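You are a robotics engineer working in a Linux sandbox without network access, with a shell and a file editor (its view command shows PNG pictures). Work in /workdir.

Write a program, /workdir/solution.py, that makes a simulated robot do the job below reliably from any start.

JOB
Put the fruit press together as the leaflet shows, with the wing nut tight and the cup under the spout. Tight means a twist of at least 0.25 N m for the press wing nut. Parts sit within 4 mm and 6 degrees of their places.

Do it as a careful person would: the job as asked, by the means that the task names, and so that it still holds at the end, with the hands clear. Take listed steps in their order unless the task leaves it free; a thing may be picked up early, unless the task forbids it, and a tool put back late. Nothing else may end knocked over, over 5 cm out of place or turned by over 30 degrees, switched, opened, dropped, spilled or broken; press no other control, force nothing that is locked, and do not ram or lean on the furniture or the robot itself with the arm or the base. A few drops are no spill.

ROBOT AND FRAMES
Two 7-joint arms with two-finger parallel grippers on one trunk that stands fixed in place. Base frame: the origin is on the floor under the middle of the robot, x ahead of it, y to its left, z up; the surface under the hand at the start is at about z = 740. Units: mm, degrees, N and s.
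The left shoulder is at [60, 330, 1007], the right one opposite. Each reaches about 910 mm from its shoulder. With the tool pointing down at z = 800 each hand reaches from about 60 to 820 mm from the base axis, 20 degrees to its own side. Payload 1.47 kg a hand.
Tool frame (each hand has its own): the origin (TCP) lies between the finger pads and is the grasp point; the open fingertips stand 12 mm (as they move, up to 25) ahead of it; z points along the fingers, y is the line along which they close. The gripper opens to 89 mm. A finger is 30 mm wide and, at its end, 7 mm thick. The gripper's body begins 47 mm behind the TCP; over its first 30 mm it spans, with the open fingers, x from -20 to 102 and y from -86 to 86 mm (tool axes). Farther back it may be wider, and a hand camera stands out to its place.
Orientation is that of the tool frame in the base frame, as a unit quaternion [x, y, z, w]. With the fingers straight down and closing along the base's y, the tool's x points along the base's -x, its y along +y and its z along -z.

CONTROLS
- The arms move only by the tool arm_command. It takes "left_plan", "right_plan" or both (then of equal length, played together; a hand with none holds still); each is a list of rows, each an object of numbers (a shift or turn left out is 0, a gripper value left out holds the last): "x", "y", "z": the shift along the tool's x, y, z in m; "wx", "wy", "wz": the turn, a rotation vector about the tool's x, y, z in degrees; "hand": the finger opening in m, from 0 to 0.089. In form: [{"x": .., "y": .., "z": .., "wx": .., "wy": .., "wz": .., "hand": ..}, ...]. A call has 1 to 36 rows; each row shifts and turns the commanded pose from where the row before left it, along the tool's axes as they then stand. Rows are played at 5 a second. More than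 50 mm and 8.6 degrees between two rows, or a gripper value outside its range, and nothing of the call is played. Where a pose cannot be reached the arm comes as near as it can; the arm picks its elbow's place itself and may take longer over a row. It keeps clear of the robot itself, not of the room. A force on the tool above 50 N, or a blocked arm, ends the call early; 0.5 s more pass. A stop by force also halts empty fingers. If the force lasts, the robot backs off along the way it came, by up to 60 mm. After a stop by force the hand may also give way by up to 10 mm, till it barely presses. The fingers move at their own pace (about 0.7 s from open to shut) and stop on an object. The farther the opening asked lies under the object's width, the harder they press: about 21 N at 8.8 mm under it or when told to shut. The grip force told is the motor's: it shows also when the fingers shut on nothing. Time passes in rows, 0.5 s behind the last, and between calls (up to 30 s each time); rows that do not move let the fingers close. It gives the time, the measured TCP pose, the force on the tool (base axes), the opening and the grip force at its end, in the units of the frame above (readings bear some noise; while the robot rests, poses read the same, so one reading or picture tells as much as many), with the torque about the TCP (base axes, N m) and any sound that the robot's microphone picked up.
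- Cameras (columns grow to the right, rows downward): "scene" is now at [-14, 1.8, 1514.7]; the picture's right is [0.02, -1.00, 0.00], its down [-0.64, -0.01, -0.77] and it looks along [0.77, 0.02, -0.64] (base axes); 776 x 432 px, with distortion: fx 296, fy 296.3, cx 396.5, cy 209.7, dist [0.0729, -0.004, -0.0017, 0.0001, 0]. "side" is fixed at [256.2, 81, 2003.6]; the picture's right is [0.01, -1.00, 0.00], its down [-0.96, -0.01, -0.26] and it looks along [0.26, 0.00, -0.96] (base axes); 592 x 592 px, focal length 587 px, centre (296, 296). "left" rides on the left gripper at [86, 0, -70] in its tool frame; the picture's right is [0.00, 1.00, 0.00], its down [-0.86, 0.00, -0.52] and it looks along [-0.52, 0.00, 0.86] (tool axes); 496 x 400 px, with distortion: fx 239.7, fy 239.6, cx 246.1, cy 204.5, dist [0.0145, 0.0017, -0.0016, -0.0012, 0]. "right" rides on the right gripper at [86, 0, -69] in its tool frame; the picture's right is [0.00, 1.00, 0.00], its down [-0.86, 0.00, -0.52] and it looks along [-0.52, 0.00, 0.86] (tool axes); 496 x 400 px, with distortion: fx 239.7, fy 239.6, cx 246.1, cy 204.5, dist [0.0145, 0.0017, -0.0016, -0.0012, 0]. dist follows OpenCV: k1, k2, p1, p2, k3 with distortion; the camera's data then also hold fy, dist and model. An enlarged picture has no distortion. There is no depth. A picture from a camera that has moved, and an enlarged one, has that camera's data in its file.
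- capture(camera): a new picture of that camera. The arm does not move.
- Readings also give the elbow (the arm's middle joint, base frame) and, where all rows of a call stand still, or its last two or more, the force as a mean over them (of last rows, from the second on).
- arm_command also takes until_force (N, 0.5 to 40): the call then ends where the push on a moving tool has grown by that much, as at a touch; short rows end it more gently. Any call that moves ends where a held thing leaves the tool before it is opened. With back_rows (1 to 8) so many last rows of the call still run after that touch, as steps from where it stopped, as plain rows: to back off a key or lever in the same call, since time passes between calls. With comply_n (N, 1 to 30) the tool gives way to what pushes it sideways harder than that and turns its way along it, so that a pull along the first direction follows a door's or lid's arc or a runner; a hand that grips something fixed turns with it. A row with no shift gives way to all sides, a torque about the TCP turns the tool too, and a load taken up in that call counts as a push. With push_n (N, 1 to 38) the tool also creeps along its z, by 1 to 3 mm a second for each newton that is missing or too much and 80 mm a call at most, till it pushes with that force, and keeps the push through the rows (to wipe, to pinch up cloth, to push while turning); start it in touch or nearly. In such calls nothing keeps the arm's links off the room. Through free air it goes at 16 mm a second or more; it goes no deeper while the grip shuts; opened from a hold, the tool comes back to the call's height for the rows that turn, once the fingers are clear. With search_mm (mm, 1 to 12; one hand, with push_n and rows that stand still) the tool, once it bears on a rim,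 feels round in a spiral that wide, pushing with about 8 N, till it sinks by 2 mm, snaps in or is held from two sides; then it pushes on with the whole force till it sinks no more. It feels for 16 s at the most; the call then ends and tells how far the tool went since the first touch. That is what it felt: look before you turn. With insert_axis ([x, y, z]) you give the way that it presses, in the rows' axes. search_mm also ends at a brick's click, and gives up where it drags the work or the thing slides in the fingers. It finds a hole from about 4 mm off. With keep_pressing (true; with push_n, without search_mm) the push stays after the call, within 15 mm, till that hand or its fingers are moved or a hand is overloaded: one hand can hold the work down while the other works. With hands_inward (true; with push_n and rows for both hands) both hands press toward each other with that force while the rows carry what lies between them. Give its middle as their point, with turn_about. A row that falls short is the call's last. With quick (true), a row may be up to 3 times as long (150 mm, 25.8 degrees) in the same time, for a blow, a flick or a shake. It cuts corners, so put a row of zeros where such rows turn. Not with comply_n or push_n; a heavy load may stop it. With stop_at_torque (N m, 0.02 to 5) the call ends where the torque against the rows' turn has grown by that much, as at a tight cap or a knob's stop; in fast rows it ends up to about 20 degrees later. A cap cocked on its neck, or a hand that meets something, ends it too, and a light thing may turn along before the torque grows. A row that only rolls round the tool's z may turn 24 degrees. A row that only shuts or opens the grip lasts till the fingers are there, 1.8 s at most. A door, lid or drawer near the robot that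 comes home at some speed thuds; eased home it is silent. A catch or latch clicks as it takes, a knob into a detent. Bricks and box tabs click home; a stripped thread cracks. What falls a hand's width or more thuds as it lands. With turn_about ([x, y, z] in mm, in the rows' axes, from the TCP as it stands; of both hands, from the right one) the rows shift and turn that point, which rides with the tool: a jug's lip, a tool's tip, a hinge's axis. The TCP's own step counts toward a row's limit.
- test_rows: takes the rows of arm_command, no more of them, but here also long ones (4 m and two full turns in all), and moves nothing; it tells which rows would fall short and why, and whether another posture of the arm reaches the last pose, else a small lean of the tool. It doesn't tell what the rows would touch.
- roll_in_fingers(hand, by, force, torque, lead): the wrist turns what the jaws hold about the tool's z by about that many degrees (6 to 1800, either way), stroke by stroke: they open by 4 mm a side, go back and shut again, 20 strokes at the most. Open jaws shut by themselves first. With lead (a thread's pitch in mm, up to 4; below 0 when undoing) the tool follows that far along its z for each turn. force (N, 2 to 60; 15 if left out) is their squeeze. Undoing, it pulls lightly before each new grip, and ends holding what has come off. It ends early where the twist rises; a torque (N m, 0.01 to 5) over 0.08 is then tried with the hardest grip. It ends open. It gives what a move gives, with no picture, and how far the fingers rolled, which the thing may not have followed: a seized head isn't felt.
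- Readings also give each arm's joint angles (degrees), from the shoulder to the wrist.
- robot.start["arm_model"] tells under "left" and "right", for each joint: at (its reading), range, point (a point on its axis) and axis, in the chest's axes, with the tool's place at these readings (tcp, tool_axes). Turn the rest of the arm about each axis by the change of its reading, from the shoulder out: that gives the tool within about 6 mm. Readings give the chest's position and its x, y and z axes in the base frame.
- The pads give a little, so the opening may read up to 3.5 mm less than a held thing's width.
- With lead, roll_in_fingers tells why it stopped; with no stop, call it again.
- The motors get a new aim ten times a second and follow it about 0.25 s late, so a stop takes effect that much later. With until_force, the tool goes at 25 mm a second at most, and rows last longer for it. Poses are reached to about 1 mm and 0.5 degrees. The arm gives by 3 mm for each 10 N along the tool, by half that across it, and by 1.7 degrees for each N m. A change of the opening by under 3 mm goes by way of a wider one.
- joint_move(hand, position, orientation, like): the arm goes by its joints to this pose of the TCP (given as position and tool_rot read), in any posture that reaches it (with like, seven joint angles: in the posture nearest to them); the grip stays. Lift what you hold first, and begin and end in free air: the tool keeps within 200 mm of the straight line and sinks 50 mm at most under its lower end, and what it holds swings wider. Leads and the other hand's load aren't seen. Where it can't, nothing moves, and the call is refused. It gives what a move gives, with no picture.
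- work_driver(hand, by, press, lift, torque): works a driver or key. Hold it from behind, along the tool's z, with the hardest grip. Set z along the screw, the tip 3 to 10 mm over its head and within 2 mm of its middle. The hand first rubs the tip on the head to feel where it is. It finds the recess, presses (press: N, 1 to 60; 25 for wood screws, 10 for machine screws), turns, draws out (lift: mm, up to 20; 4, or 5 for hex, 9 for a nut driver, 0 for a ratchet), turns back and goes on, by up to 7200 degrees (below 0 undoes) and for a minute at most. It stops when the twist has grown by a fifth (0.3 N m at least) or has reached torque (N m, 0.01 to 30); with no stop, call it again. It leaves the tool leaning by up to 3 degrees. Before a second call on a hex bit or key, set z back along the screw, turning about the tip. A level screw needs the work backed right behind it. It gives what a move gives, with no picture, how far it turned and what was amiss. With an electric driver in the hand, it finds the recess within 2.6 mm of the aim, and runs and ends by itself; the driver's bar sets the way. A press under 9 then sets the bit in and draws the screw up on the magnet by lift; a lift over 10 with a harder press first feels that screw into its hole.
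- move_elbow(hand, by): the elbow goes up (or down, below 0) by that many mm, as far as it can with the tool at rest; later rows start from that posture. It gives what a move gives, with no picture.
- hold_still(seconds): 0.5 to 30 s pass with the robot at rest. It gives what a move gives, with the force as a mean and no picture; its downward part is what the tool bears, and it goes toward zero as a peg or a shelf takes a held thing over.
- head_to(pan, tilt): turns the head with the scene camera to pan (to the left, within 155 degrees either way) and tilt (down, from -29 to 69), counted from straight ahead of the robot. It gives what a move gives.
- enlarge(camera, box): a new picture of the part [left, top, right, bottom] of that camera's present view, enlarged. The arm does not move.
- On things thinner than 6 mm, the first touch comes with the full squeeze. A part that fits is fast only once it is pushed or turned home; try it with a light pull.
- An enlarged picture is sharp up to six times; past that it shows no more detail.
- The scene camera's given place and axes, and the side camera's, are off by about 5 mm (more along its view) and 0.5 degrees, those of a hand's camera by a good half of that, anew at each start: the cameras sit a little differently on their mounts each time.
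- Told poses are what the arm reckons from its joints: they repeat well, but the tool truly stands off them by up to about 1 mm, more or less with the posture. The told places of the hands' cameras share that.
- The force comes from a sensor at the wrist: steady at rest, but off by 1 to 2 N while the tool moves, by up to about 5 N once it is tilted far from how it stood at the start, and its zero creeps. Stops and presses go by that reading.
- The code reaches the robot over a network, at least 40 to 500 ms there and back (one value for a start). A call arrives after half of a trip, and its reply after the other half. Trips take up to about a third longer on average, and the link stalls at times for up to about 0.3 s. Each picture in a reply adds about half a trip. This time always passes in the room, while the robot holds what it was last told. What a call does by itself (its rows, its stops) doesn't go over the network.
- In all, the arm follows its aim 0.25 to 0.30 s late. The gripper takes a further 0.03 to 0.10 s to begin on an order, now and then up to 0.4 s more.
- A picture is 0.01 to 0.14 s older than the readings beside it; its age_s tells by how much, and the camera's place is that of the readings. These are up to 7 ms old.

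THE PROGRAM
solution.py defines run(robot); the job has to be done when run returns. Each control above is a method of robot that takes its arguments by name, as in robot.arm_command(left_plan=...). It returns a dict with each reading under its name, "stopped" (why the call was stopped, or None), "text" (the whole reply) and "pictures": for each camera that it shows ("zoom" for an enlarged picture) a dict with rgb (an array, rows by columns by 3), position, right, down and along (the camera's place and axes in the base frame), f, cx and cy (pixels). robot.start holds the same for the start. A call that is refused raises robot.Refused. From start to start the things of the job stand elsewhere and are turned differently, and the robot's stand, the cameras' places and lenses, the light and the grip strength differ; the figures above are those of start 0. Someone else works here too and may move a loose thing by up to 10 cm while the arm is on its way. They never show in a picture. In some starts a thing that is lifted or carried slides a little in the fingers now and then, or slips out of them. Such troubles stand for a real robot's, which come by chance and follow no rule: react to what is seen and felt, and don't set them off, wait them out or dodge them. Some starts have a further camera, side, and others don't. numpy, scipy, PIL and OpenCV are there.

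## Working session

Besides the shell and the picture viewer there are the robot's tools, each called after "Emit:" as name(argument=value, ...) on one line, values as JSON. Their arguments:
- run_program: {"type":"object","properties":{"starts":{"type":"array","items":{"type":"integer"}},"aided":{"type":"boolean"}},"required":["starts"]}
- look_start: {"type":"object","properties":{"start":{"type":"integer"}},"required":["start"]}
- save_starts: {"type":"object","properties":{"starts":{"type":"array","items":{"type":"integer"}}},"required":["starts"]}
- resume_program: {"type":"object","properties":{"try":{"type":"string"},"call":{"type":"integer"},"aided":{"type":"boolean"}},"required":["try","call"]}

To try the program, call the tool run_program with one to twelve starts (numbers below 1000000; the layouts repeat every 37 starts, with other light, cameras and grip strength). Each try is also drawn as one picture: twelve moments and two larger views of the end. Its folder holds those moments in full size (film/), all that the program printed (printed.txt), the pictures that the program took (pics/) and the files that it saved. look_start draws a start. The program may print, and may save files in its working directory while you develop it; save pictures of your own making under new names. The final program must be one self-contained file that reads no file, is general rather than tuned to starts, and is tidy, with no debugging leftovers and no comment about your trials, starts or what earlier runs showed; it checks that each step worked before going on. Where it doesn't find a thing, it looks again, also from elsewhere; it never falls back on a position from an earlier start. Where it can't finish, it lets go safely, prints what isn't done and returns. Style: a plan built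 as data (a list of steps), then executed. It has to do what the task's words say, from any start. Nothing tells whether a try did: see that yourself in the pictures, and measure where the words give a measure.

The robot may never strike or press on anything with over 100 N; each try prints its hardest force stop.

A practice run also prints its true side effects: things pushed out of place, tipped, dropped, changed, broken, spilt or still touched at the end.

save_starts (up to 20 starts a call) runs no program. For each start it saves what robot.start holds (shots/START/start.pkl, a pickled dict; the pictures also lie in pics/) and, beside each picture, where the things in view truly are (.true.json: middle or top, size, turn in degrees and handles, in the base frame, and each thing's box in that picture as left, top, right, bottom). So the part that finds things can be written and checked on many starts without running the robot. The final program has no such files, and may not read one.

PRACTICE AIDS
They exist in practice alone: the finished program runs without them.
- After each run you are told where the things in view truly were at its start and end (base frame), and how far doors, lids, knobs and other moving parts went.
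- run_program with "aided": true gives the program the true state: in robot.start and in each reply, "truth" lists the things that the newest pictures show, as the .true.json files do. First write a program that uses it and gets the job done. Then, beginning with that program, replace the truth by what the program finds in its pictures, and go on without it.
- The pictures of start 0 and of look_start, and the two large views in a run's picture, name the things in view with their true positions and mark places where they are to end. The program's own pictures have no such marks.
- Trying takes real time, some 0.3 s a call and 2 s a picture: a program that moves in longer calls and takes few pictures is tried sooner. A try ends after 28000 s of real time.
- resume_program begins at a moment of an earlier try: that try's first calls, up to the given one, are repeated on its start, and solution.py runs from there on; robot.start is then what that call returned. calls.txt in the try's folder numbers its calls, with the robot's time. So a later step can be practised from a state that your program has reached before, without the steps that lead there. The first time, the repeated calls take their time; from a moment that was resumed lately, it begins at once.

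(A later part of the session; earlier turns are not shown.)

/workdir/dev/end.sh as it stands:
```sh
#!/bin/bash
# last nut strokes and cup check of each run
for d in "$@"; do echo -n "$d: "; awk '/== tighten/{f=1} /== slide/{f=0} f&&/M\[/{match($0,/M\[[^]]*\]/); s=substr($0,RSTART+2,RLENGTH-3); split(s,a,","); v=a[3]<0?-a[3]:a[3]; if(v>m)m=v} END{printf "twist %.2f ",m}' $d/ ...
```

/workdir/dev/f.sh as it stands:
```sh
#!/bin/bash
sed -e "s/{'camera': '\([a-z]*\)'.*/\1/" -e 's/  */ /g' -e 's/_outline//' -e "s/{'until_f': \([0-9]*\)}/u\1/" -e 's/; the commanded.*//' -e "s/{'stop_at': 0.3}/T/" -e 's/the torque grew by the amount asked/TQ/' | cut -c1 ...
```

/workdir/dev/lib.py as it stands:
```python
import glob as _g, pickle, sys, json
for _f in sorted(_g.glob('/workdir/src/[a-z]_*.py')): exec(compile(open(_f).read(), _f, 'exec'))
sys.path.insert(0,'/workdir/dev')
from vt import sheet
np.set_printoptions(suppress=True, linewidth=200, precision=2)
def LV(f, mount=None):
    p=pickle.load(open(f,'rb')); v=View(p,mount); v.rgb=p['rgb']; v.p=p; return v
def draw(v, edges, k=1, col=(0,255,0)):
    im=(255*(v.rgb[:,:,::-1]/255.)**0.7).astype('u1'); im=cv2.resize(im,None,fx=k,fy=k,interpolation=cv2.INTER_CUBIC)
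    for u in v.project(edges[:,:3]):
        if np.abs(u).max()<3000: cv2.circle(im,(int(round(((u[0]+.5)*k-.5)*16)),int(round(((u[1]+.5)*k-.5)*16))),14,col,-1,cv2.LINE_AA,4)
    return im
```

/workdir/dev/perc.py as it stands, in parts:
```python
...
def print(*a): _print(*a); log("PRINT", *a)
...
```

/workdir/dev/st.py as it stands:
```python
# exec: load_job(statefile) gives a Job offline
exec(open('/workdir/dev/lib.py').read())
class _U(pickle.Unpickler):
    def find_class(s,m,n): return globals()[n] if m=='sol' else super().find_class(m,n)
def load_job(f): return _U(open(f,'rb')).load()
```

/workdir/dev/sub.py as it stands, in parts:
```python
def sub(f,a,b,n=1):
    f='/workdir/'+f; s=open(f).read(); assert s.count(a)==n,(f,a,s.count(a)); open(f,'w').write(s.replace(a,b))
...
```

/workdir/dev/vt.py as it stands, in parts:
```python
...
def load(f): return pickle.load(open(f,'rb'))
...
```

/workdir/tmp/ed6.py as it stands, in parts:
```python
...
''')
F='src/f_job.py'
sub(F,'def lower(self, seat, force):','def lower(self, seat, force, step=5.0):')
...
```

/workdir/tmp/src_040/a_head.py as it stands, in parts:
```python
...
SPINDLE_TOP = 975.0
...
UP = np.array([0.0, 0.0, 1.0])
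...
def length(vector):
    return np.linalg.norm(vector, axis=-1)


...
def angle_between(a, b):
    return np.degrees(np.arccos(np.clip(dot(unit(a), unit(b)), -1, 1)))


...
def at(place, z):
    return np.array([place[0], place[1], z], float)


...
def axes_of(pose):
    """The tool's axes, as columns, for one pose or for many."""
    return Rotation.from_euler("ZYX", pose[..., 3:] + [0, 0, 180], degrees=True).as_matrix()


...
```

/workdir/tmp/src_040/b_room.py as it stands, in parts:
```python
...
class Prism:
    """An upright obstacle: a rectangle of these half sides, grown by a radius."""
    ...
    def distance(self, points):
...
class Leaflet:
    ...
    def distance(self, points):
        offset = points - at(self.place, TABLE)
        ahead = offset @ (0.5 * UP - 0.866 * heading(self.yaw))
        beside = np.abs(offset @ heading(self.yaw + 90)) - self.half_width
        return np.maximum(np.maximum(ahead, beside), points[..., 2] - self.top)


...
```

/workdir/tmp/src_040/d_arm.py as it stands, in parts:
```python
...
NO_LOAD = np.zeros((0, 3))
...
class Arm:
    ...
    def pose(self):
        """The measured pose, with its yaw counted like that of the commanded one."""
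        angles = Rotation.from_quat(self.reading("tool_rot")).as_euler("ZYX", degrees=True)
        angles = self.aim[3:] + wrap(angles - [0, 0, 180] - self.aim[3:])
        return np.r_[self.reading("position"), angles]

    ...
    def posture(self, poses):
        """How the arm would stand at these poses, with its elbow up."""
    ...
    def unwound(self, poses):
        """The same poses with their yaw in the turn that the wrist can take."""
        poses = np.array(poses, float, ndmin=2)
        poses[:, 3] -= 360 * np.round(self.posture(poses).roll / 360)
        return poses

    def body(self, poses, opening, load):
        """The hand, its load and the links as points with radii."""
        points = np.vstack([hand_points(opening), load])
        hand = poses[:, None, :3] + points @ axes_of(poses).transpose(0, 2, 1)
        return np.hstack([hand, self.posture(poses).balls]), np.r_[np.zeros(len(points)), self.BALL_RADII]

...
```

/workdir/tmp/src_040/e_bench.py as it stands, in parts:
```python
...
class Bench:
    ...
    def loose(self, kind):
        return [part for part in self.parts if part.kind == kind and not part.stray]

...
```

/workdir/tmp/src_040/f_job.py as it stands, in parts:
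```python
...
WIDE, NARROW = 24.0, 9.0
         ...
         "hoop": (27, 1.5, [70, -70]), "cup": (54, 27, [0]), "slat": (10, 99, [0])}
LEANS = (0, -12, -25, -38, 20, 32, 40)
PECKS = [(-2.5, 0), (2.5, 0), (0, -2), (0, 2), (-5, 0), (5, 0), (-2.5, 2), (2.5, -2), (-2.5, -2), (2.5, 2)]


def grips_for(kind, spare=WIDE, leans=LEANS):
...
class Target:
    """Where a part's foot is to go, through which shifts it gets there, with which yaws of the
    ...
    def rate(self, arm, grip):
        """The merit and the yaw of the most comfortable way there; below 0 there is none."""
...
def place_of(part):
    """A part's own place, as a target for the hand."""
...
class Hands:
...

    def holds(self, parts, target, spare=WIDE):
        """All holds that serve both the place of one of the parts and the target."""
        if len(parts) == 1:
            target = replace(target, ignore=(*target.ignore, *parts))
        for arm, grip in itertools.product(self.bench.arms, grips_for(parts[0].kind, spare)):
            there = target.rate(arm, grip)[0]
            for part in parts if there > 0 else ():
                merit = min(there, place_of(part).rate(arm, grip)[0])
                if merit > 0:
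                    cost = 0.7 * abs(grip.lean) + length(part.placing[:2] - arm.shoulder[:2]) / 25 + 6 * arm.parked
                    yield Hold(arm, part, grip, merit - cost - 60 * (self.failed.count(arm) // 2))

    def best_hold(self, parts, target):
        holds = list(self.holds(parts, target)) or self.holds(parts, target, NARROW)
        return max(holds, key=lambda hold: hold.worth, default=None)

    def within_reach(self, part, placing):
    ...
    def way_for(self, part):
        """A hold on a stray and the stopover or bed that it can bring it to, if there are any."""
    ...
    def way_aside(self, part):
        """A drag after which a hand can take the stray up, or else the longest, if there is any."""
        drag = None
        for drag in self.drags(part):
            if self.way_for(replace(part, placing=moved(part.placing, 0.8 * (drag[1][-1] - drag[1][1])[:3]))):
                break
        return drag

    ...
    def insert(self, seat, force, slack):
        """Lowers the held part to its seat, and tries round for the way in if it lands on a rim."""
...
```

Emit:
run_program(starts=[39,48,59,1001,3005,8016,10003,9029], aided=true)

```text
start 39: the program ran to its end; ended at 1124 s after 357 calls; force stops 0; side effects: none; picture: runs/040_start39/film.png
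truly, at the start (base frame, mm): fruit press base middle [399.0, 249.0, 857.0], turned -90.0 degrees; press slat middle [369.0, 625.0, 803.0], turned -90.0 degrees; press slat middle [369.0, 565.0, 803.0], turned -90.0 degrees; press slat middle [369.0, 505.0, 803.0], turned -90.0 degrees; press slat middle [369.0, 445.0, 803.0], turned -90.0 degrees; press slat middle [435.0, 625.0, 803.0], turned -90.0 degrees; press slat middle [435.0, 565.0, 803.0], turned -90.0 degrees; press slat middle [435.0, 505.0, 803.0], turned -90.0 degrees; press slat middle [435.0, 445.0, 803.0], turned -90.0 degrees; press slat middle [501.0, 625.0, 803.0], turned -90.0 degrees; press slat middle [501.0, 565.0, 803.0], turned -90.0 degrees; press slat middle [501.0, 505.0, 803.0], turned -90.0 degrees; press slat middle [501.0, 445.0, 803.0], turned -90.0 degrees; pressing plate middle [347.0, -143.0, 760.0], turned 0.0 degrees; spacer block middle [310.0, 23.0, 755.0], turned -139.0 degrees; spacer block middle [582.0, 167.0, 755.0], turned -143.0 degrees
truly, at the end (base frame, mm): fruit press base middle [399.0, 249.0, 857.0], turned -90.0 degrees; press slat middle [435.0, 347.0, 873.0], turned 150.0 degrees; press slat middle [460.0, 252.0, 873.0], turned -120.0 degrees; press slat middle [435.0, 227.0, 873.0], turned -150.0 degrees; press slat middle [399.0, 217.0, 873.0], turned 180.0 degrees; press slat middle [329.0, 287.0, 873.0], turned 90.0 degrees; press slat middle [400.0, 356.0, 873.0], turned 180.0 degrees; press slat middle [460.0, 321.0, 873.0], turned 120.0 degrees; press slat middle [469.0, 286.0, 873.0], turned 90.0 degrees; press slat middle [364.0, 227.0, 873.0], turned 150.0 degrees; press slat middle [339.0, 252.0, 873.0], turned 120.0 degrees; press slat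 middle [339.0, 323.0, 873.0], turned -120.0 degrees; press slat middle [365.0, 348.0, 873.0], turned -150.0 degrees; pressing plate middle [400.0, 287.0, 836.0], turned -89.0 degrees; spacer block middle [400.0, 287.0, 871.0], turned 141.0 degrees; spacer block middle [400.0, 286.0, 931.0], turned -133.0 degrees
put spacer 2 on the spindle: the spacer has been moved
put the washer on the spindle: no hand can bring the washer to the press
put the washer on the spindle: no hand can bring the washer to the press
put the washer on the spindle: no hand can bring the washer to the press
put the washer on the spindle: no hand can bring the washer to the press
put the washer on the spindle: no hand can bring the washer to the press
put the washer on the spindle: no hand can bring the washer to the press
put the washer on the spindle: no hand can bring the washer to the press
put the washer on the spindle: no hand can bring the washer to the press
put the washer on the spindle: no hand can bring the washer to the press
put the washer on the spindle: no hand can bring the washer to the press
GAVE UP put the washer on the spindle

start 48: the program ran to its end; ended at 949 s after 391 calls; force stops 0; side effects: none; picture: runs/040_start48/film.png
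truly, at the start (base frame, mm): fruit press base middle [404.0, 124.0, 857.0], turned -89.0 degrees; press slat middle [330.0, 522.0, 803.0], turned -91.0 degrees; press slat middle [329.0, 462.0, 803.0], turned -91.0 degrees; press slat middle [328.0, 402.0, 803.0], turned -91.0 degrees; press slat middle [327.0, 342.0, 803.0], turned -91.0 degrees; press slat middle [396.0, 521.0, 803.0], turned -91.0 degrees; press slat middle [395.0, 461.0, 803.0], turned -91.0 degrees; press slat middle [394.0, 401.0, 803.0], turned -91.0 degrees; press slat middle [393.0, 341.0, 803.0], turned -91.0 degrees; press slat middle [462.0, 520.0, 803.0], turned -91.0 degrees; press slat middle [461.0, 460.0, 803.0], turned -91.0 degrees; press slat middle [460.0, 400.0, 803.0], turned -91.0 degrees; press slat middle [459.0, 340.0, 803.0], turned -91.0 degrees; pressing plate middle [369.0, -336.0, 760.0], turned -157.0 degrees; spacer block middle [233.0, 28.0, 755.0], turned 160.0 degrees; spacer block middle [461.0, -98.0, 755.0], turned 32.0 degrees
truly, at the end (base frame, mm): fruit press base middle [404.0, 124.0, 857.0], turned -89.0 degrees; press slat middle [405.0, 91.0, 873.0], turned -179.0 degrees; press slat middle [464.0, 197.0, 873.0], turned 120.0 degrees; press slat middle [343.0, 126.0, 873.0], turned -60.0 degrees; press slat middle [369.0, 100.0, 873.0], turned 151.0 degrees; press slat middle [438.0, 222.0, 873.0], turned 151.0 degrees; press slat middle [473.0, 162.0, 873.0], turned 91.0 degrees; press slat middle [464.0, 127.0, 873.0], turned -119.0 degrees; press slat middle [439.0, 102.0, 873.0], turned -149.0 degrees; press slat middle [333.0, 161.0, 873.0], turned 91.0 degrees; press slat middle [342.0, 196.0, 873.0], turned 61.0 degrees; press slat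 middle [368.0, 222.0, 873.0], turned -149.0 degrees; press slat middle [403.0, 232.0, 873.0], turned -179.0 degrees; pressing plate middle [404.0, 162.0, 836.0], turned 173.0 degrees; spacer block middle [404.0, 161.0, 871.0], turned -140.0 degrees; spacer block middle [404.0, 162.0, 901.0], turned 142.0 degrees
stand slat 9 in its pocket: the left hand did not arrive: stopped in row 9 (left hand): the held thing left the tool; the commanded pose is now the measured one

start 59: the program ran to its end; ended at 856 s after 353 calls; force stops 0; side effects: none; picture: runs/040_start59/film.png
truly, at the start (base frame, mm): fruit press base middle [393.0, 120.0, 857.0], turned -87.0 degrees; press slat middle [365.0, 498.0, 803.0], turned -74.0 degrees; press slat middle [381.0, 440.0, 803.0], turned -74.0 degrees; press slat middle [398.0, 383.0, 803.0], turned -74.0 degrees; press slat middle [415.0, 325.0, 803.0], turned -74.0 degrees; press slat middle [428.0, 516.0, 803.0], turned -74.0 degrees; press slat middle [445.0, 459.0, 803.0], turned -74.0 degrees; press slat middle [461.0, 401.0, 803.0], turned -74.0 degrees; press slat middle [478.0, 343.0, 803.0], turned -74.0 degrees; press slat middle [491.0, 535.0, 803.0], turned -74.0 degrees; press slat middle [508.0, 477.0, 803.0], turned -74.0 degrees; press slat middle [525.0, 419.0, 803.0], turned -74.0 degrees; press slat middle [542.0, 362.0, 803.0], turned -74.0 degrees; pressing plate middle [279.0, -345.0, 760.0], turned 17.0 degrees; spacer block middle [223.0, 133.0, 755.0], turned -140.0 degrees; spacer block middle [655.0, -102.0, 755.0], turned -67.0 degrees
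truly, at the end (base frame, mm): fruit press base middle [393.0, 120.0, 857.0], turned -87.0 degrees; press slat middle [453.0, 125.0, 873.0], turned 63.0 degrees; press slat middle [394.0, 88.0, 873.0], turned -177.0 degrees; press slat middle [429.0, 98.0, 873.0], turned 33.0 degrees; press slat middle [461.0, 160.0, 873.0], turned -87.0 degrees; press slat middle [387.0, 227.0, 873.0], turned -177.0 degrees; press slat middle [449.0, 195.0, 873.0], turned 123.0 degrees; press slat middle [423.0, 219.0, 873.0], turned -27.0 degrees; press slat middle [353.0, 216.0, 873.0], turned 33.0 degrees; press slat middle [332.0, 119.0, 873.0], turned 123.0 degrees; press slat middle [328.0, 190.0, 873.0], turned 63.0 degrees; press slat middle [321.0, 154.0, 873.0], turned -87.0 degrees; press slat middle [359.0, 95.0, 873.0], turned -27.0 degrees; pressing plate middle [391.0, 158.0, 836.0], turned 157.0 degrees; spacer block middle [390.0, 158.0, 871.0], turned -70.0 degrees; spacer block middle [390.0, 157.0, 931.0], turned -27.0 degrees

start 1001: the program ran to its end; ended at 946 s after 419 calls; force stops 0; side effects: none; picture: runs/040_start1001/film.png
truly, at the start (base frame, mm): fruit press base middle [399.0, 249.0, 857.0], turned -90.0 degrees; press slat middle [369.0, 625.0, 803.0], turned -90.0 degrees; press slat middle [369.0, 565.0, 803.0], turned -90.0 degrees; press slat middle [369.0, 505.0, 803.0], turned -90.0 degrees; press slat middle [369.0, 445.0, 803.0], turned -90.0 degrees; press slat middle [435.0, 625.0, 803.0], turned -90.0 degrees; press slat middle [435.0, 565.0, 803.0], turned -90.0 degrees; press slat middle [435.0, 505.0, 803.0], turned -90.0 degrees; press slat middle [435.0, 445.0, 803.0], turned -90.0 degrees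; press slat middle [501.0, 625.0, 803.0], turned -90.0 degrees; press slat middle [501.0, 565.0, 803.0], turned -90.0 degrees; press slat middle [501.0, 505.0, 803.0], turned -90.0 degrees; press slat middle [501.0, 445.0, 803.0], turned -90.0 degrees; pressing plate middle [347.0, -143.0, 760.0], turned 0.0 degrees; spacer block middle [310.0, 23.0, 755.0], turned -139.0 degrees; spacer block middle [582.0, 167.0, 755.0], turned -143.0 degrees
truly, at the end (base frame, mm): fruit press base middle [399.0, 249.0, 857.0], turned -90.0 degrees; press slat middle [435.0, 347.0, 873.0], turned 150.0 degrees; press slat middle [460.0, 251.0, 873.0], turned -120.0 degrees; press slat middle [435.0, 227.0, 873.0], turned -150.0 degrees; press slat middle [400.0, 217.0, 873.0], turned 180.0 degrees; press slat middle [329.0, 287.0, 873.0], turned 90.0 degrees; press slat middle [400.0, 357.0, 873.0], turned 180.0 degrees; press slat middle [460.0, 321.0, 873.0], turned 120.0 degrees; press slat middle [469.0, 286.0, 873.0], turned 90.0 degrees; press slat middle [365.0, 227.0, 873.0], turned 150.0 degrees; press slat middle [339.0, 252.0, 873.0], turned 120.0 degrees; press slat middle [339.0, 323.0, 873.0], turned -120.0 degrees; press slat middle [365.0, 348.0, 873.0], turned -150.0 degrees; pressing plate middle [400.0, 288.0, 836.0], turned -89.0 degrees; spacer block middle [400.0, 288.0, 871.0], turned 141.0 degrees; spacer block middle [400.0, 287.0, 931.0], turned -133.0 degrees
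put spacer 2 on the spindle: the spacer has been moved
put the washer on the spindle: the washer has moved out of the hand's reach
put the washer on the spindle: no hand can bring the washer to the press
put the washer on the spindle: the washer has moved out of the hand's reach
put the washer on the spindle: the washer has moved out of the hand's reach
put the washer on the spindle: the washer has moved out of the hand's reach
put the washer on the spindle: the washer has moved out of the hand's reach
put the washer on the spindle: the washer has moved out of the hand's reach
put the washer on the spindle: the washer has moved out of the hand's reach
put the washer on the spindle: the washer has moved out of the hand's reach
put the washer on the spindle: the washer has moved out of the hand's reach
GAVE UP put the washer on the spindle

start 3005: the program ran to its end; ended at 844 s after 346 calls; force stops 0; side effects: none; picture: runs/040_start3005/film.png
truly, at the start (base frame, mm): fruit press base middle [406.0, 164.0, 857.0], turned -91.0 degrees; press slat middle [465.0, 599.0, 803.0], turned -117.0 degrees; press slat middle [437.0, 546.0, 803.0], turned -117.0 degrees; press slat middle [410.0, 492.0, 803.0], turned -117.0 degrees; press slat middle [382.0, 439.0, 803.0], turned -117.0 degrees; press slat middle [523.0, 569.0, 803.0], turned -117.0 degrees; press slat middle [496.0, 515.0, 803.0], turned -117.0 degrees; press slat middle [468.0, 462.0, 803.0], turned -117.0 degrees; press slat middle [441.0, 409.0, 803.0], turned -117.0 degrees; press slat middle [582.0, 539.0, 803.0], turned -117.0 degrees; press slat middle [555.0, 485.0, 803.0], turned -117.0 degrees; press slat middle [527.0, 432.0, 803.0], turned -117.0 degrees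; press slat middle [500.0, 379.0, 803.0], turned -117.0 degrees; pressing plate middle [419.0, -254.0, 760.0], turned -90.0 degrees; spacer block middle [562.0, -18.0, 755.0], turned -1.0 degrees; spacer block middle [395.0, -68.0, 755.0], turned 176.0 degrees
truly, at the end (base frame, mm): fruit press base middle [406.0, 164.0, 857.0], turned -91.0 degrees; press slat middle [346.0, 238.0, 873.0], turned -121.0 degrees; press slat middle [468.0, 234.0, 873.0], turned 119.0 degrees; press slat middle [440.0, 140.0, 873.0], turned -151.0 degrees; press slat middle [405.0, 132.0, 873.0], turned 179.0 degrees; press slat middle [345.0, 168.0, 873.0], turned 118.0 degrees; press slat middle [409.0, 271.0, 873.0], turned 179.0 degrees; press slat middle [476.0, 200.0, 873.0], turned 89.0 degrees; press slat middle [466.0, 165.0, 873.0], turned -121.0 degrees; press slat middle [370.0, 142.0, 873.0], turned 149.0 degrees; press slat middle [337.0, 202.0, 873.0], turned 89.0 degrees; press slat middle [373.0, 263.0, 873.0], turned -151.0 degrees; press slat middle [443.0, 261.0, 873.0], turned 148.0 degrees; pressing plate middle [407.0, 200.0, 836.0], turned -161.0 degrees; spacer block middle [406.0, 201.0, 931.0], turned 29.0 degrees; spacer block middle [407.0, 201.0, 871.0], turned 136.0 degrees

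start 8016: the program ran to its end; ended at 882 s after 369 calls; force stops 0; side effects: none; picture: runs/040_start8016/film.png
truly, at the start (base frame, mm): fruit press base middle [467.0, -262.0, 857.0], turned 100.0 degrees; press slat middle [369.0, 125.0, 803.0], turned -90.0 degrees; press slat middle [369.0, 65.0, 803.0], turned -90.0 degrees; press slat middle [369.0, 5.0, 803.0], turned -90.0 degrees; press slat middle [369.0, -55.0, 803.0], turned -90.0 degrees; press slat middle [435.0, 125.0, 803.0], turned -90.0 degrees; press slat middle [435.0, 65.0, 803.0], turned -90.0 degrees; press slat middle [435.0, 5.0, 803.0], turned -90.0 degrees; press slat middle [435.0, -55.0, 803.0], turned -90.0 degrees; press slat middle [501.0, 125.0, 803.0], turned -90.0 degrees; press slat middle [501.0, 65.0, 803.0], turned -90.0 degrees; press slat middle [501.0, 5.0, 803.0], turned -90.0 degrees; press slat middle [501.0, -55.0, 803.0], turned -90.0 degrees; pressing plate middle [370.0, -725.0, 760.0], turned -156.0 degrees; spacer block middle [271.0, -222.0, 755.0], turned -88.0 degrees; spacer block middle [408.0, -531.0, 755.0], turned 82.0 degrees
truly, at the end (base frame, mm): fruit press base middle [467.0, -262.0, 857.0], turned 100.0 degrees; press slat middle [519.0, -352.0, 873.0], turned -140.0 degrees; press slat middle [405.0, -312.0, 873.0], turned 100.0 degrees; press slat middle [429.0, -245.0, 873.0], turned -140.0 degrees; press slat middle [461.0, -230.0, 873.0], turned -170.0 degrees; press slat middle [543.0, -287.0, 873.0], turned 100.0 degrees; press slat middle [486.0, -368.0, 873.0], turned -170.0 degrees; press slat middle [420.0, -344.0, 873.0], turned 130.0 degrees; press slat middle [408.0, -275.0, 873.0], turned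 -110.0 degrees; press slat middle [497.0, -233.0, 873.0], turned 160.0 degrees; press slat middle [528.0, -254.0, 873.0], turned 130.0 degrees; press slat middle [540.0, -322.0, 873.0], turned -110.0 degrees; press slat middle [451.0, -365.0, 873.0], turned 160.0 degrees; pressing plate middle [475.0, -299.0, 836.0], turned -106.0 degrees; spacer block middle [473.0, -299.0, 901.0], turned -148.0 degrees; spacer block middle [474.0, -298.0, 931.0], turned -17.0 degrees

start 10003: the program ran to its end; ended at 843 s after 364 calls; force stops 0; side effects: none; picture: runs/040_start10003/film.png
truly, at the start (base frame, mm): fruit press base middle [440.0, 275.0, 857.0], turned -93.0 degrees; press slat middle [471.0, 713.0, 803.0], turned -95.0 degrees; press slat middle [466.0, 654.0, 803.0], turned -95.0 degrees; press slat middle [461.0, 594.0, 803.0], turned -95.0 degrees; press slat middle [456.0, 534.0, 803.0], turned -95.0 degrees; press slat middle [536.0, 708.0, 803.0], turned -95.0 degrees; press slat middle [531.0, 648.0, 803.0], turned -95.0 degrees; press slat middle [526.0, 588.0, 803.0], turned -95.0 degrees; press slat middle [521.0, 529.0, 803.0], turned -95.0 degrees; press slat middle [602.0, 703.0, 803.0], turned -95.0 degrees; press slat middle [597.0, 643.0, 803.0], turned -95.0 degrees; press slat middle [592.0, 583.0, 803.0], turned -95.0 degrees; press slat middle [587.0, 523.0, 803.0], turned -95.0 degrees; pressing plate middle [331.0, -72.0, 760.0], turned 29.0 degrees; spacer block middle [435.0, 78.0, 755.0], turned -169.0 degrees; spacer block middle [615.0, 183.0, 755.0], turned -13.0 degrees
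truly, at the end (base frame, mm): fruit press base middle [440.0, 275.0, 857.0], turned -93.0 degrees; press slat middle [445.0, 383.0, 873.0], turned 177.0 degrees; press slat middle [511.0, 310.0, 873.0], turned -93.0 degrees; press slat middle [474.0, 251.0, 873.0], turned -153.0 degrees; press slat middle [439.0, 243.0, 873.0], turned 177.0 degrees; press slat middle [372.0, 316.0, 873.0], turned -93.0 degrees; press slat middle [410.0, 375.0, 873.0], turned -153.0 degrees; press slat middle [504.0, 346.0, 873.0], turned 117.0 degrees; press slat middle [501.0, 276.0, 873.0], turned -123.0 degrees; press slat middle [404.0, 254.0, 873.0], turned 147.0 degrees; press slat middle [380.0, 281.0, 873.0], turned 118.0 degrees; press slat middle [383.0, 351.0, 873.0], turned -123.0 degrees; press slat middle [479.0, 372.0, 873.0], turned 147.0 degrees; pressing plate middle [443.0, 313.0, 836.0], turned 28.0 degrees; spacer block middle [442.0, 313.0, 871.0], turned -139.0 degrees; spacer block middle [442.0, 313.0, 901.0], turned 68.0 degrees
put the pressing plate on the spindle: the plate has been moved
put the washer on the spindle: the left hand did not arrive: stopped in row 3 (left hand): the held thing left the tool; the commanded pose is now the measured one

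start 9029: the program ran to its end; ended at 815 s after 353 calls; force stops 0; side effects: none; picture: runs/040_start9029/film.png
truly, at the start (base frame, mm): fruit press base middle [460.0, -128.0, 857.0], turned -90.0 degrees; press slat middle [406.0, 264.0, 803.0], turned -78.0 degrees; press slat middle [418.0, 206.0, 803.0], turned -78.0 degrees; press slat middle [431.0, 147.0, 803.0], turned -78.0 degrees; press slat middle [443.0, 88.0, 803.0], turned -78.0 degrees; press slat middle [471.0, 278.0, 803.0], turned -78.0 degrees; press slat middle [483.0, 219.0, 803.0], turned -78.0 degrees; press slat middle [495.0, 161.0, 803.0], turned -78.0 degrees; press slat middle [508.0, 102.0, 803.0], turned -78.0 degrees; press slat middle [535.0, 292.0, 803.0], turned -78.0 degrees; press slat middle [548.0, 233.0, 803.0], turned -78.0 degrees; press slat middle [560.0, 174.0, 803.0], turned -78.0 degrees; press slat middle [572.0, 116.0, 803.0], turned -78.0 degrees; pressing plate middle [275.0, -552.0, 760.0], turned -68.0 degrees; spacer block middle [310.0, -121.0, 755.0], turned 178.0 degrees; spacer block middle [468.0, -339.0, 755.0], turned -25.0 degrees
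truly, at the end (base frame, mm): fruit press base middle [460.0, -128.0, 857.0], turned -90.0 degrees; press slat middle [460.0, -160.0, 873.0], turned 0.0 degrees; press slat middle [495.0, -150.0, 873.0], turned 30.0 degrees; press slat middle [521.0, -125.0, 873.0], turned -120.0 degrees; press slat middle [496.0, -29.0, 873.0], turned -30.0 degrees; press slat middle [530.0, -90.0, 873.0], turned -90.0 degrees; press slat middle [521.0, -55.0, 873.0], turned -60.0 degrees; press slat middle [460.0, -20.0, 873.0], turned 0.0 degrees; press slat middle [390.0, -91.0, 873.0], turned -90.0 degrees; press slat middle [425.0, -29.0, 873.0], turned 30.0 degrees; press slat middle [399.0, -55.0, 873.0], turned -120.0 degrees; press slat middle [400.0, -125.0, 873.0], turned -60.0 degrees; press slat middle [425.0, -151.0, 873.0], turned -30.0 degrees; pressing plate middle [460.0, -89.0, 836.0], turned 42.0 degrees; spacer block middle [460.0, -90.0, 931.0], turned -71.0 degrees; spacer block middle [459.0, -90.0, 871.0], turned 45.0 degrees
find the press and its parts: joint_move was refused: it found no way there; nothing moved
```

```bash
cd /workdir; dev/end.sh runs/040_start{48,59,3005,8016,10003,9029}; ls runs/040_start39/state* | tail -3; ls runs/040_start1001/state*; grep -B5 -A6 "joint_move was" runs/040_start9029/log.txt | dev/f.sh 110; cat > tmp/w.py <<'P'
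exec(open('/workdir/dev/st.py').read())
job=load_job('runs/040_start39/state_357.pkl'); b=job.bench; H=job.hands
part=b.loose('washer')[0]; print(part.placing,b.press)
def limits(arm,poses,opening,ignore):
    a=arm.posture(poses); slope=angle_between(axes_of(poses)[...,2],-UP)
    L=dict(far=arm.STRETCH-a.stretch,near=a.stretch-215,roll=2*(163-np.abs(a.roll)),swivel=2*(75-a.swivel),bendlo=2*(a.bend-20),bendhi=2*(150-a.bend))
    pts,rad=arm.body(poses,opening,NO_LOAD)
    for name,sol in b.room.things.items():
        if name in ignore: continue
        for i,s in enumerate(sol): L[(name if isinstance(name,str) else name.kind)+str(i)]=4*((s.distance(pts)-rad).min(1)-2.5)
    L['other']=4*((Prism(arm.other.shoulder,1300,120).distance(pts)-rad).min(1)-2.5)
    return sorted(((int(v.min()),k) for k,v in L.items()))[:3]
for arm in b.arms:
    for g in grips_for('washer',NARROW):
        res=[]
        for yaw in range(0,360,10):
            poses=arm.unwound([g.pose(part.placing[:3]+s*UP,yaw) for s in (0,45)])
            res.append((limits(arm,poses,g.opening,(part,)),yaw))
        print(arm.side,g.lean,max(res))
P
python3 tmp/w.py
```

```text
runs/040_start48: twist 0.66  fit cup [404.1 16.4 756. 0. 0. 0. ] moved [-0.5 -0.3 0. 0. ] share 0.77
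runs/040_start59: twist 0.65  fit cup [399.1 12.6 756. 0. 0. 0. ] moved [0.5 0.4 0. 0. ] share 0.77
runs/040_start3005: twist 0.67  fit cup [402.7 56.9 756. 0. 0. 0. ] moved [ 0.3 -0. 0. 0. ] share 0.76
runs/040_start8016: twist 0.64  fit cup [ 448.2 -154.9 756. 0. 0. 0. ] moved [0.4 0.9 0. 0. ] share 0.78
runs/040_start10003: twist 0.68  fit cup [435. 168.1 756. 0. 0. 0. ] moved [ 0.4 -0.6 0. 0. ] share 0.70
runs/040_start9029: twist 0.69  fit cup [ 458.6 -235.5 756. 0. 0. 0. ] moved [-0.2 -0.8 0. 0. ] share 0.81
runs/040_start39/state_61.pkl
runs/040_start39/state_80.pkl
runs/040_start39/state_94.pkl
runs/040_start1001/state_106.pkl
runs/040_start1001/state_117.pkl
runs/040_start1001/state_129.pkl
runs/040_start1001/state_140.pkl
runs/040_start1001/state_151.pkl
runs/040_start1001/state_162.pkl
runs/040_start1001/state_173.pkl
runs/040_start1001/state_184.pkl
runs/040_start1001/state_195.pkl
runs/040_start1001/state_206.pkl
runs/040_start1001/state_217.pkl
runs/040_start1001/state_229.pkl
runs/040_start1001/state_247.pkl
runs/040_start1001/state_35.pkl
runs/040_start1001/state_419.pkl
runs/040_start1001/state_50.pkl
runs/040_start1001/state_61.pkl
runs/040_start1001/state_79.pkl
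runs/040_start1001/state_93.pkl
 fit tray [460.4 -88.9 740. 269.8 0. 0. ] moved [-1.8 -2.4 0. -0.2] share 0.86
 fit ring [460.3 -88.9 740. 269.9 0. 0. ] moved [-0. 0. 0. 0.] share 0.93
 fit tray [460.4 -88.9 740. 269.8 0. 0. ] moved [-1.8 -2.4 0. -0.2] share 0.86
 fit ring [460.3 -88.9 740. 269.9 0. 0. ] moved [-0. 0. 0. 0.] share 0.93
 #23 t44 l n5 p[418.5, -46.3, 1130.3] e[68.5 0. 0.2] F[0.3, 0.1, -0.3] M[0.01, 0.05, 0.0] w88.8 
PRINT find the press and its parts: joint_move was refused: it found no way there; nothing moved
 #24 joint_move {'hand': 'left', 'position': [187.0, 602.0, 1200.0]}
 #25 head_to {'pan': 0.0, 'tilt': 55.0}
 #26 capture scene
 #27 enlarge scene
 #28 joint_move {'hand': 'right', 'position': [458.0, -85.0, 1130.0]}
 #29 t56 r n4 p[457.7, -86.2, 1020.2] e[-83.4 0.1 -0.1] F[0.1, 0.3, -0.1] M[-0.05, 0.02, 0.01] w88.8 
[226.87 284.02 740.     0.     0.     0.  ] [399.17 286.32 740.   269.68   0.     0.  ]
left 0 ([(-139, 'robot1'), (-117, 'near'), (19, 'bendlo')], 310)
left -12 ([(-65, 'near'), (-28, 'robot1'), (-28, 'roll')], 160)
left -25 ([(-17, 'near'), (-9, 'tray0'), (-7, 'roll')], 130)
left -38 ([(-10, 'near'), (0, 'roll'), (13, 'tray0')], 90)
left 20 ([(-35, 'near'), (-30, 'basket0'), (-15, 'tray0')], 320)
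left 32 ([(-21, 'tray0'), (-18, 'near'), (44, 'tray1')], 280)
left 40 ([(-2, 'near'), (17, 'tray0'), (71, 'bendlo')], 270)
right 0 ([(-124, 'other'), (20, 'robot1'), (55, 'tray0')], 50)
right -12 ([(-16, 'tray0'), (-10, 'other'), (28, 'bendlo')], 110)
right -25 ([(-21, 'tray0'), (-7, 'bendlo'), (3, 'other')], 100)
right -38 ([(-40, 'tray0'), (-18, 'swivel'), (4, 'bendlo')], 110)
right 20 ([(-1, 'tray0'), (13, 'basket0'), (32, 'bendlo')], 310)
right 32 ([(-21, 'tray0'), (-12, 'bendlo'), (-8, 'swivel')], 280)
right 40 ([(-41, 'tray0'), (-4, 'basket0'), (-1, 'tray1')], 310)
```

```bash
cd /workdir; cat > tmp/w2.py <<'P'
exec(open('/workdir/dev/lib.py').read())
s=pickle.load(open('shots/2/start.pkl','rb')); m=s['arm_model']['left']
for k in m: print(k,np.round(m[k],1).tolist())
P=np.array(m['point']); A=np.array(m['axis'])
for q in (m['at'][3],150,160,165,170,m['range'][3][1]):
    w=P[3]+Rotation.from_rotvec(A[3]*(q-m['at'][3]),degrees=True).apply(P[5]-P[3]); print(q,length(w-P[1]).round())
P
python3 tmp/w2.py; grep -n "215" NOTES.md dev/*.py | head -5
```

```text
at [-72.7, -22.6, 43.6, 120.0, 15.7, 77.3, 145.1]
range [[-175.0, 175.0], [-116.0, 118.0], [-175.0, 175.0], [-3.0, 181.0], [-175.0, 175.0], [-95.0, 178.0], [-175.0, 175.0]]
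point [[60.0, 330.0, 0.0], [60.0, 330.0, 0.0], [26.6, 222.6, 270.5], [71.6, 245.3, 285.1], [371.1, 428.6, 282.3], [371.1, 428.6, 282.3], [433.4, 472.1, 185.2]]
axis [[0.0, 0.0, -1.0], [-1.0, 0.3, 0.0], [0.1, 0.4, -0.9], [-0.5, 0.8, 0.3], [-0.8, -0.6, 0.2], [-0.6, 0.8, 0.0], [0.0, -0.0, 1.0]]Traceback (most recent call last):
  File "/workdir/tmp/w2.py", line 3, in <module>
    for k in m: print(k,np.round(m[k],1).tolist())
                        ~~~~~~~~^^^^^^^^
    return _wrapfunc(a, 'round', decimals=decimals, out=out)
    return _wrapit(obj, method, *args, **kwds)
    result = getattr(arr, method)(*args, **kwds)
numpy._core._exceptions._UFuncOutputCastingError: Cannot cast ufunc 'multiply' output from dtype('float64') to dtype('bool') with casting rule 'same_kind'
```

```bash
cd /workdir; python3 - <<'P'
import sys; sys.path.insert(0,'dev')
from sub import sub
sub('src/f_job.py','''LEANS = (0, -12, -25, -38, 20, 32, 40)
''','''LEANS = (0, -12, -25, -38, 20, 32, 40)
RARE_LEANS = (-6, -18, -32, -45, -52, 10, 26, 46, 52)
''')
sub('src/f_job.py','''    def holds(self, parts, target, spare=WIDE):''','''    def holds(self, parts, target, spare=WIDE, leans=LEANS):''')
sub('src/f_job.py','''grips_for(parts[0].kind, spare)):''','''grips_for(parts[0].kind, spare, leans)):''')
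sub('src/f_job.py','''        holds = list(self.holds(parts, target)) or self.holds(parts, target, NARROW)
        return max(holds, key=lambda hold: hold.worth, default=None)
''','''        """The best hold, if there is any; where room is short, with a narrow opening or an unusual lean."""
        for spare, leans in ((WIDE, LEANS), (NARROW, LEANS + RARE_LEANS)):
            holds = list(self.holds(parts, target, spare, leans))
            if holds:
                return max(holds, key=lambda hold: hold.worth)
        return None
''')
P
cat > tmp/w.py <<'P'
exec(open('/workdir/dev/st.py').read())
job=load_job('runs/040_start39/state_357.pkl'); b=job.bench; H=job.hands
part=b.loose('washer')[0]
t=Target(at(b.press, job.stack_top), [(SPINDLE_TOP + 14 - job.stack_top) * UP], ignore=("tray", "stack"))
for arm in b.arms:
    for g in grips_for('washer',NARROW,sorted(LEANS+RARE_LEANS)):
        a=place_of(part).rate(arm,g); c=t.rate(arm,g)
        if a[0]>-20: print(arm.side,g.lean,np.round(a),np.round(c))
part.stray=True; sol=b.room.things.pop(part); print(H.way_for(part)); d=H.way_aside(part); print(d and (d[0].side,d[1].round()))
P
python3 tmp/w.py
```

```text
left -52 [ -14. -100.] [31. 50.]
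left -45 [-6. 80.] [ 35. -60.]
left -38 [  -4. -130.] [ 35. -60.]
left -32 [ -7. 110.] [ 35. -50.]
left -25 [ -16. -170.] [ 35. -40.]
left 26 [ -3. -20.] [ 35. -10.]
left 32 [ -7. -70.] [ 35. -10.]
left 40 [ -4. -90.] [ 35. -10.]
left 46 [ 17. -90.] [ 35. -10.]
left 52 [  -8. -110.] [ 31. -10.]
right -52 [ -6. -30.] [ 31. 120.]
right -45 [-19. 120.] [ 35. 100.]
right -38 [ -2. -40.] [ 35. 100.]
right -32 [-0. 40.] [35. 90.]
right -25 [ -8. 100.] [35. 60.]
right -18 [-2. 80.] [35. 60.]
right -12 [ -9. -90.] [19. 60.]
right -6 [ -7. -90.] [-7. 60.]
right 0 [ -5. -90.] [-32. 160.]
right 20 [-2. 90.] [ 35. 210.]
right 26 [ -2. 120.] [ 35. 190.]
right 32 [ -0. 220.] [ 35. -60.]
right 40 [ -3. -60.] [ 35. -60.]
right 52 [ -6. 150.] [ 31. -50.]
None
('left', array([[235., 331., 809.,  60.,  50.,   0.],
       [217., 301., 780.,  60.,  50.,   0.],
       [205., 323., 780.,  60.,  50.,   0.],
       [192., 344., 780.,  60.,  50.,   0.]]))
```

```bash
cd /workdir && ls && wc -l src/*.py && awk 'length>120' src/*.py | head && cat dev/mk.sh && diff -r src tmp/src_040
```

```text
__pycache__
dev
pics
runs
shots
solution.py
src
start0
tmp
   109 src/a_head.py
    92 src/b_room.py
   273 src/c_view.py
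   160 src/c_z_shapes.py
   202 src/c_zz_strays.py
   339 src/d_arm.py
   386 src/e_bench.py
   524 src/f_job.py
   302 src/g_steps.py
  2387 total
#!/bin/bash
# dev/mk.sh runfile [statefile]
cd /workdir
cat src/[a-z]_*.py dev/log.py > solution.py
if [ -n "$2" ]; then python3 - "$2" >> solution.py <<'P'
import sys,base64,zlib,re
print('STATE = %r\nSTATE_N = %s'%(base64.b64encode(zlib.compress(open(sys.argv[1],'rb').read())),re.search(r'state_(\d+)',sys.argv[1]).group(1)))
P
else echo "STATE = None" >> solution.py; fi
cat $1 >> solution.py
python3 -m py_compile solution.py
diff -r src/f_job.py tmp/src_040/f_job.py
45d44
< RARE_LEANS = (-6, -18, -32, -45, -52, 10, 26, 46, 52)
150c149
<     def holds(self, parts, target, spare=WIDE, leans=LEANS):
---
>     def holds(self, parts, target, spare=WIDE):
154c153
<         for arm, grip in itertools.product(self.bench.arms, grips_for(parts[0].kind, spare, leans)):
---
>         for arm, grip in itertools.product(self.bench.arms, grips_for(parts[0].kind, spare)):
163,168c162,163
<         """The best hold, if there is any; where room is short, with a narrow opening or an unusual lean."""
<         for spare, leans in ((WIDE, LEANS), (NARROW, LEANS + RARE_LEANS)):
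<             holds = list(self.holds(parts, target, spare, leans))
<             if holds:
<                 return max(holds, key=lambda hold: hold.worth)
<         return None
---
>         holds = list(self.holds(parts, target)) or self.holds(parts, target, NARROW)
>         return max(holds, key=lambda hold: hold.worth, default=None)
```

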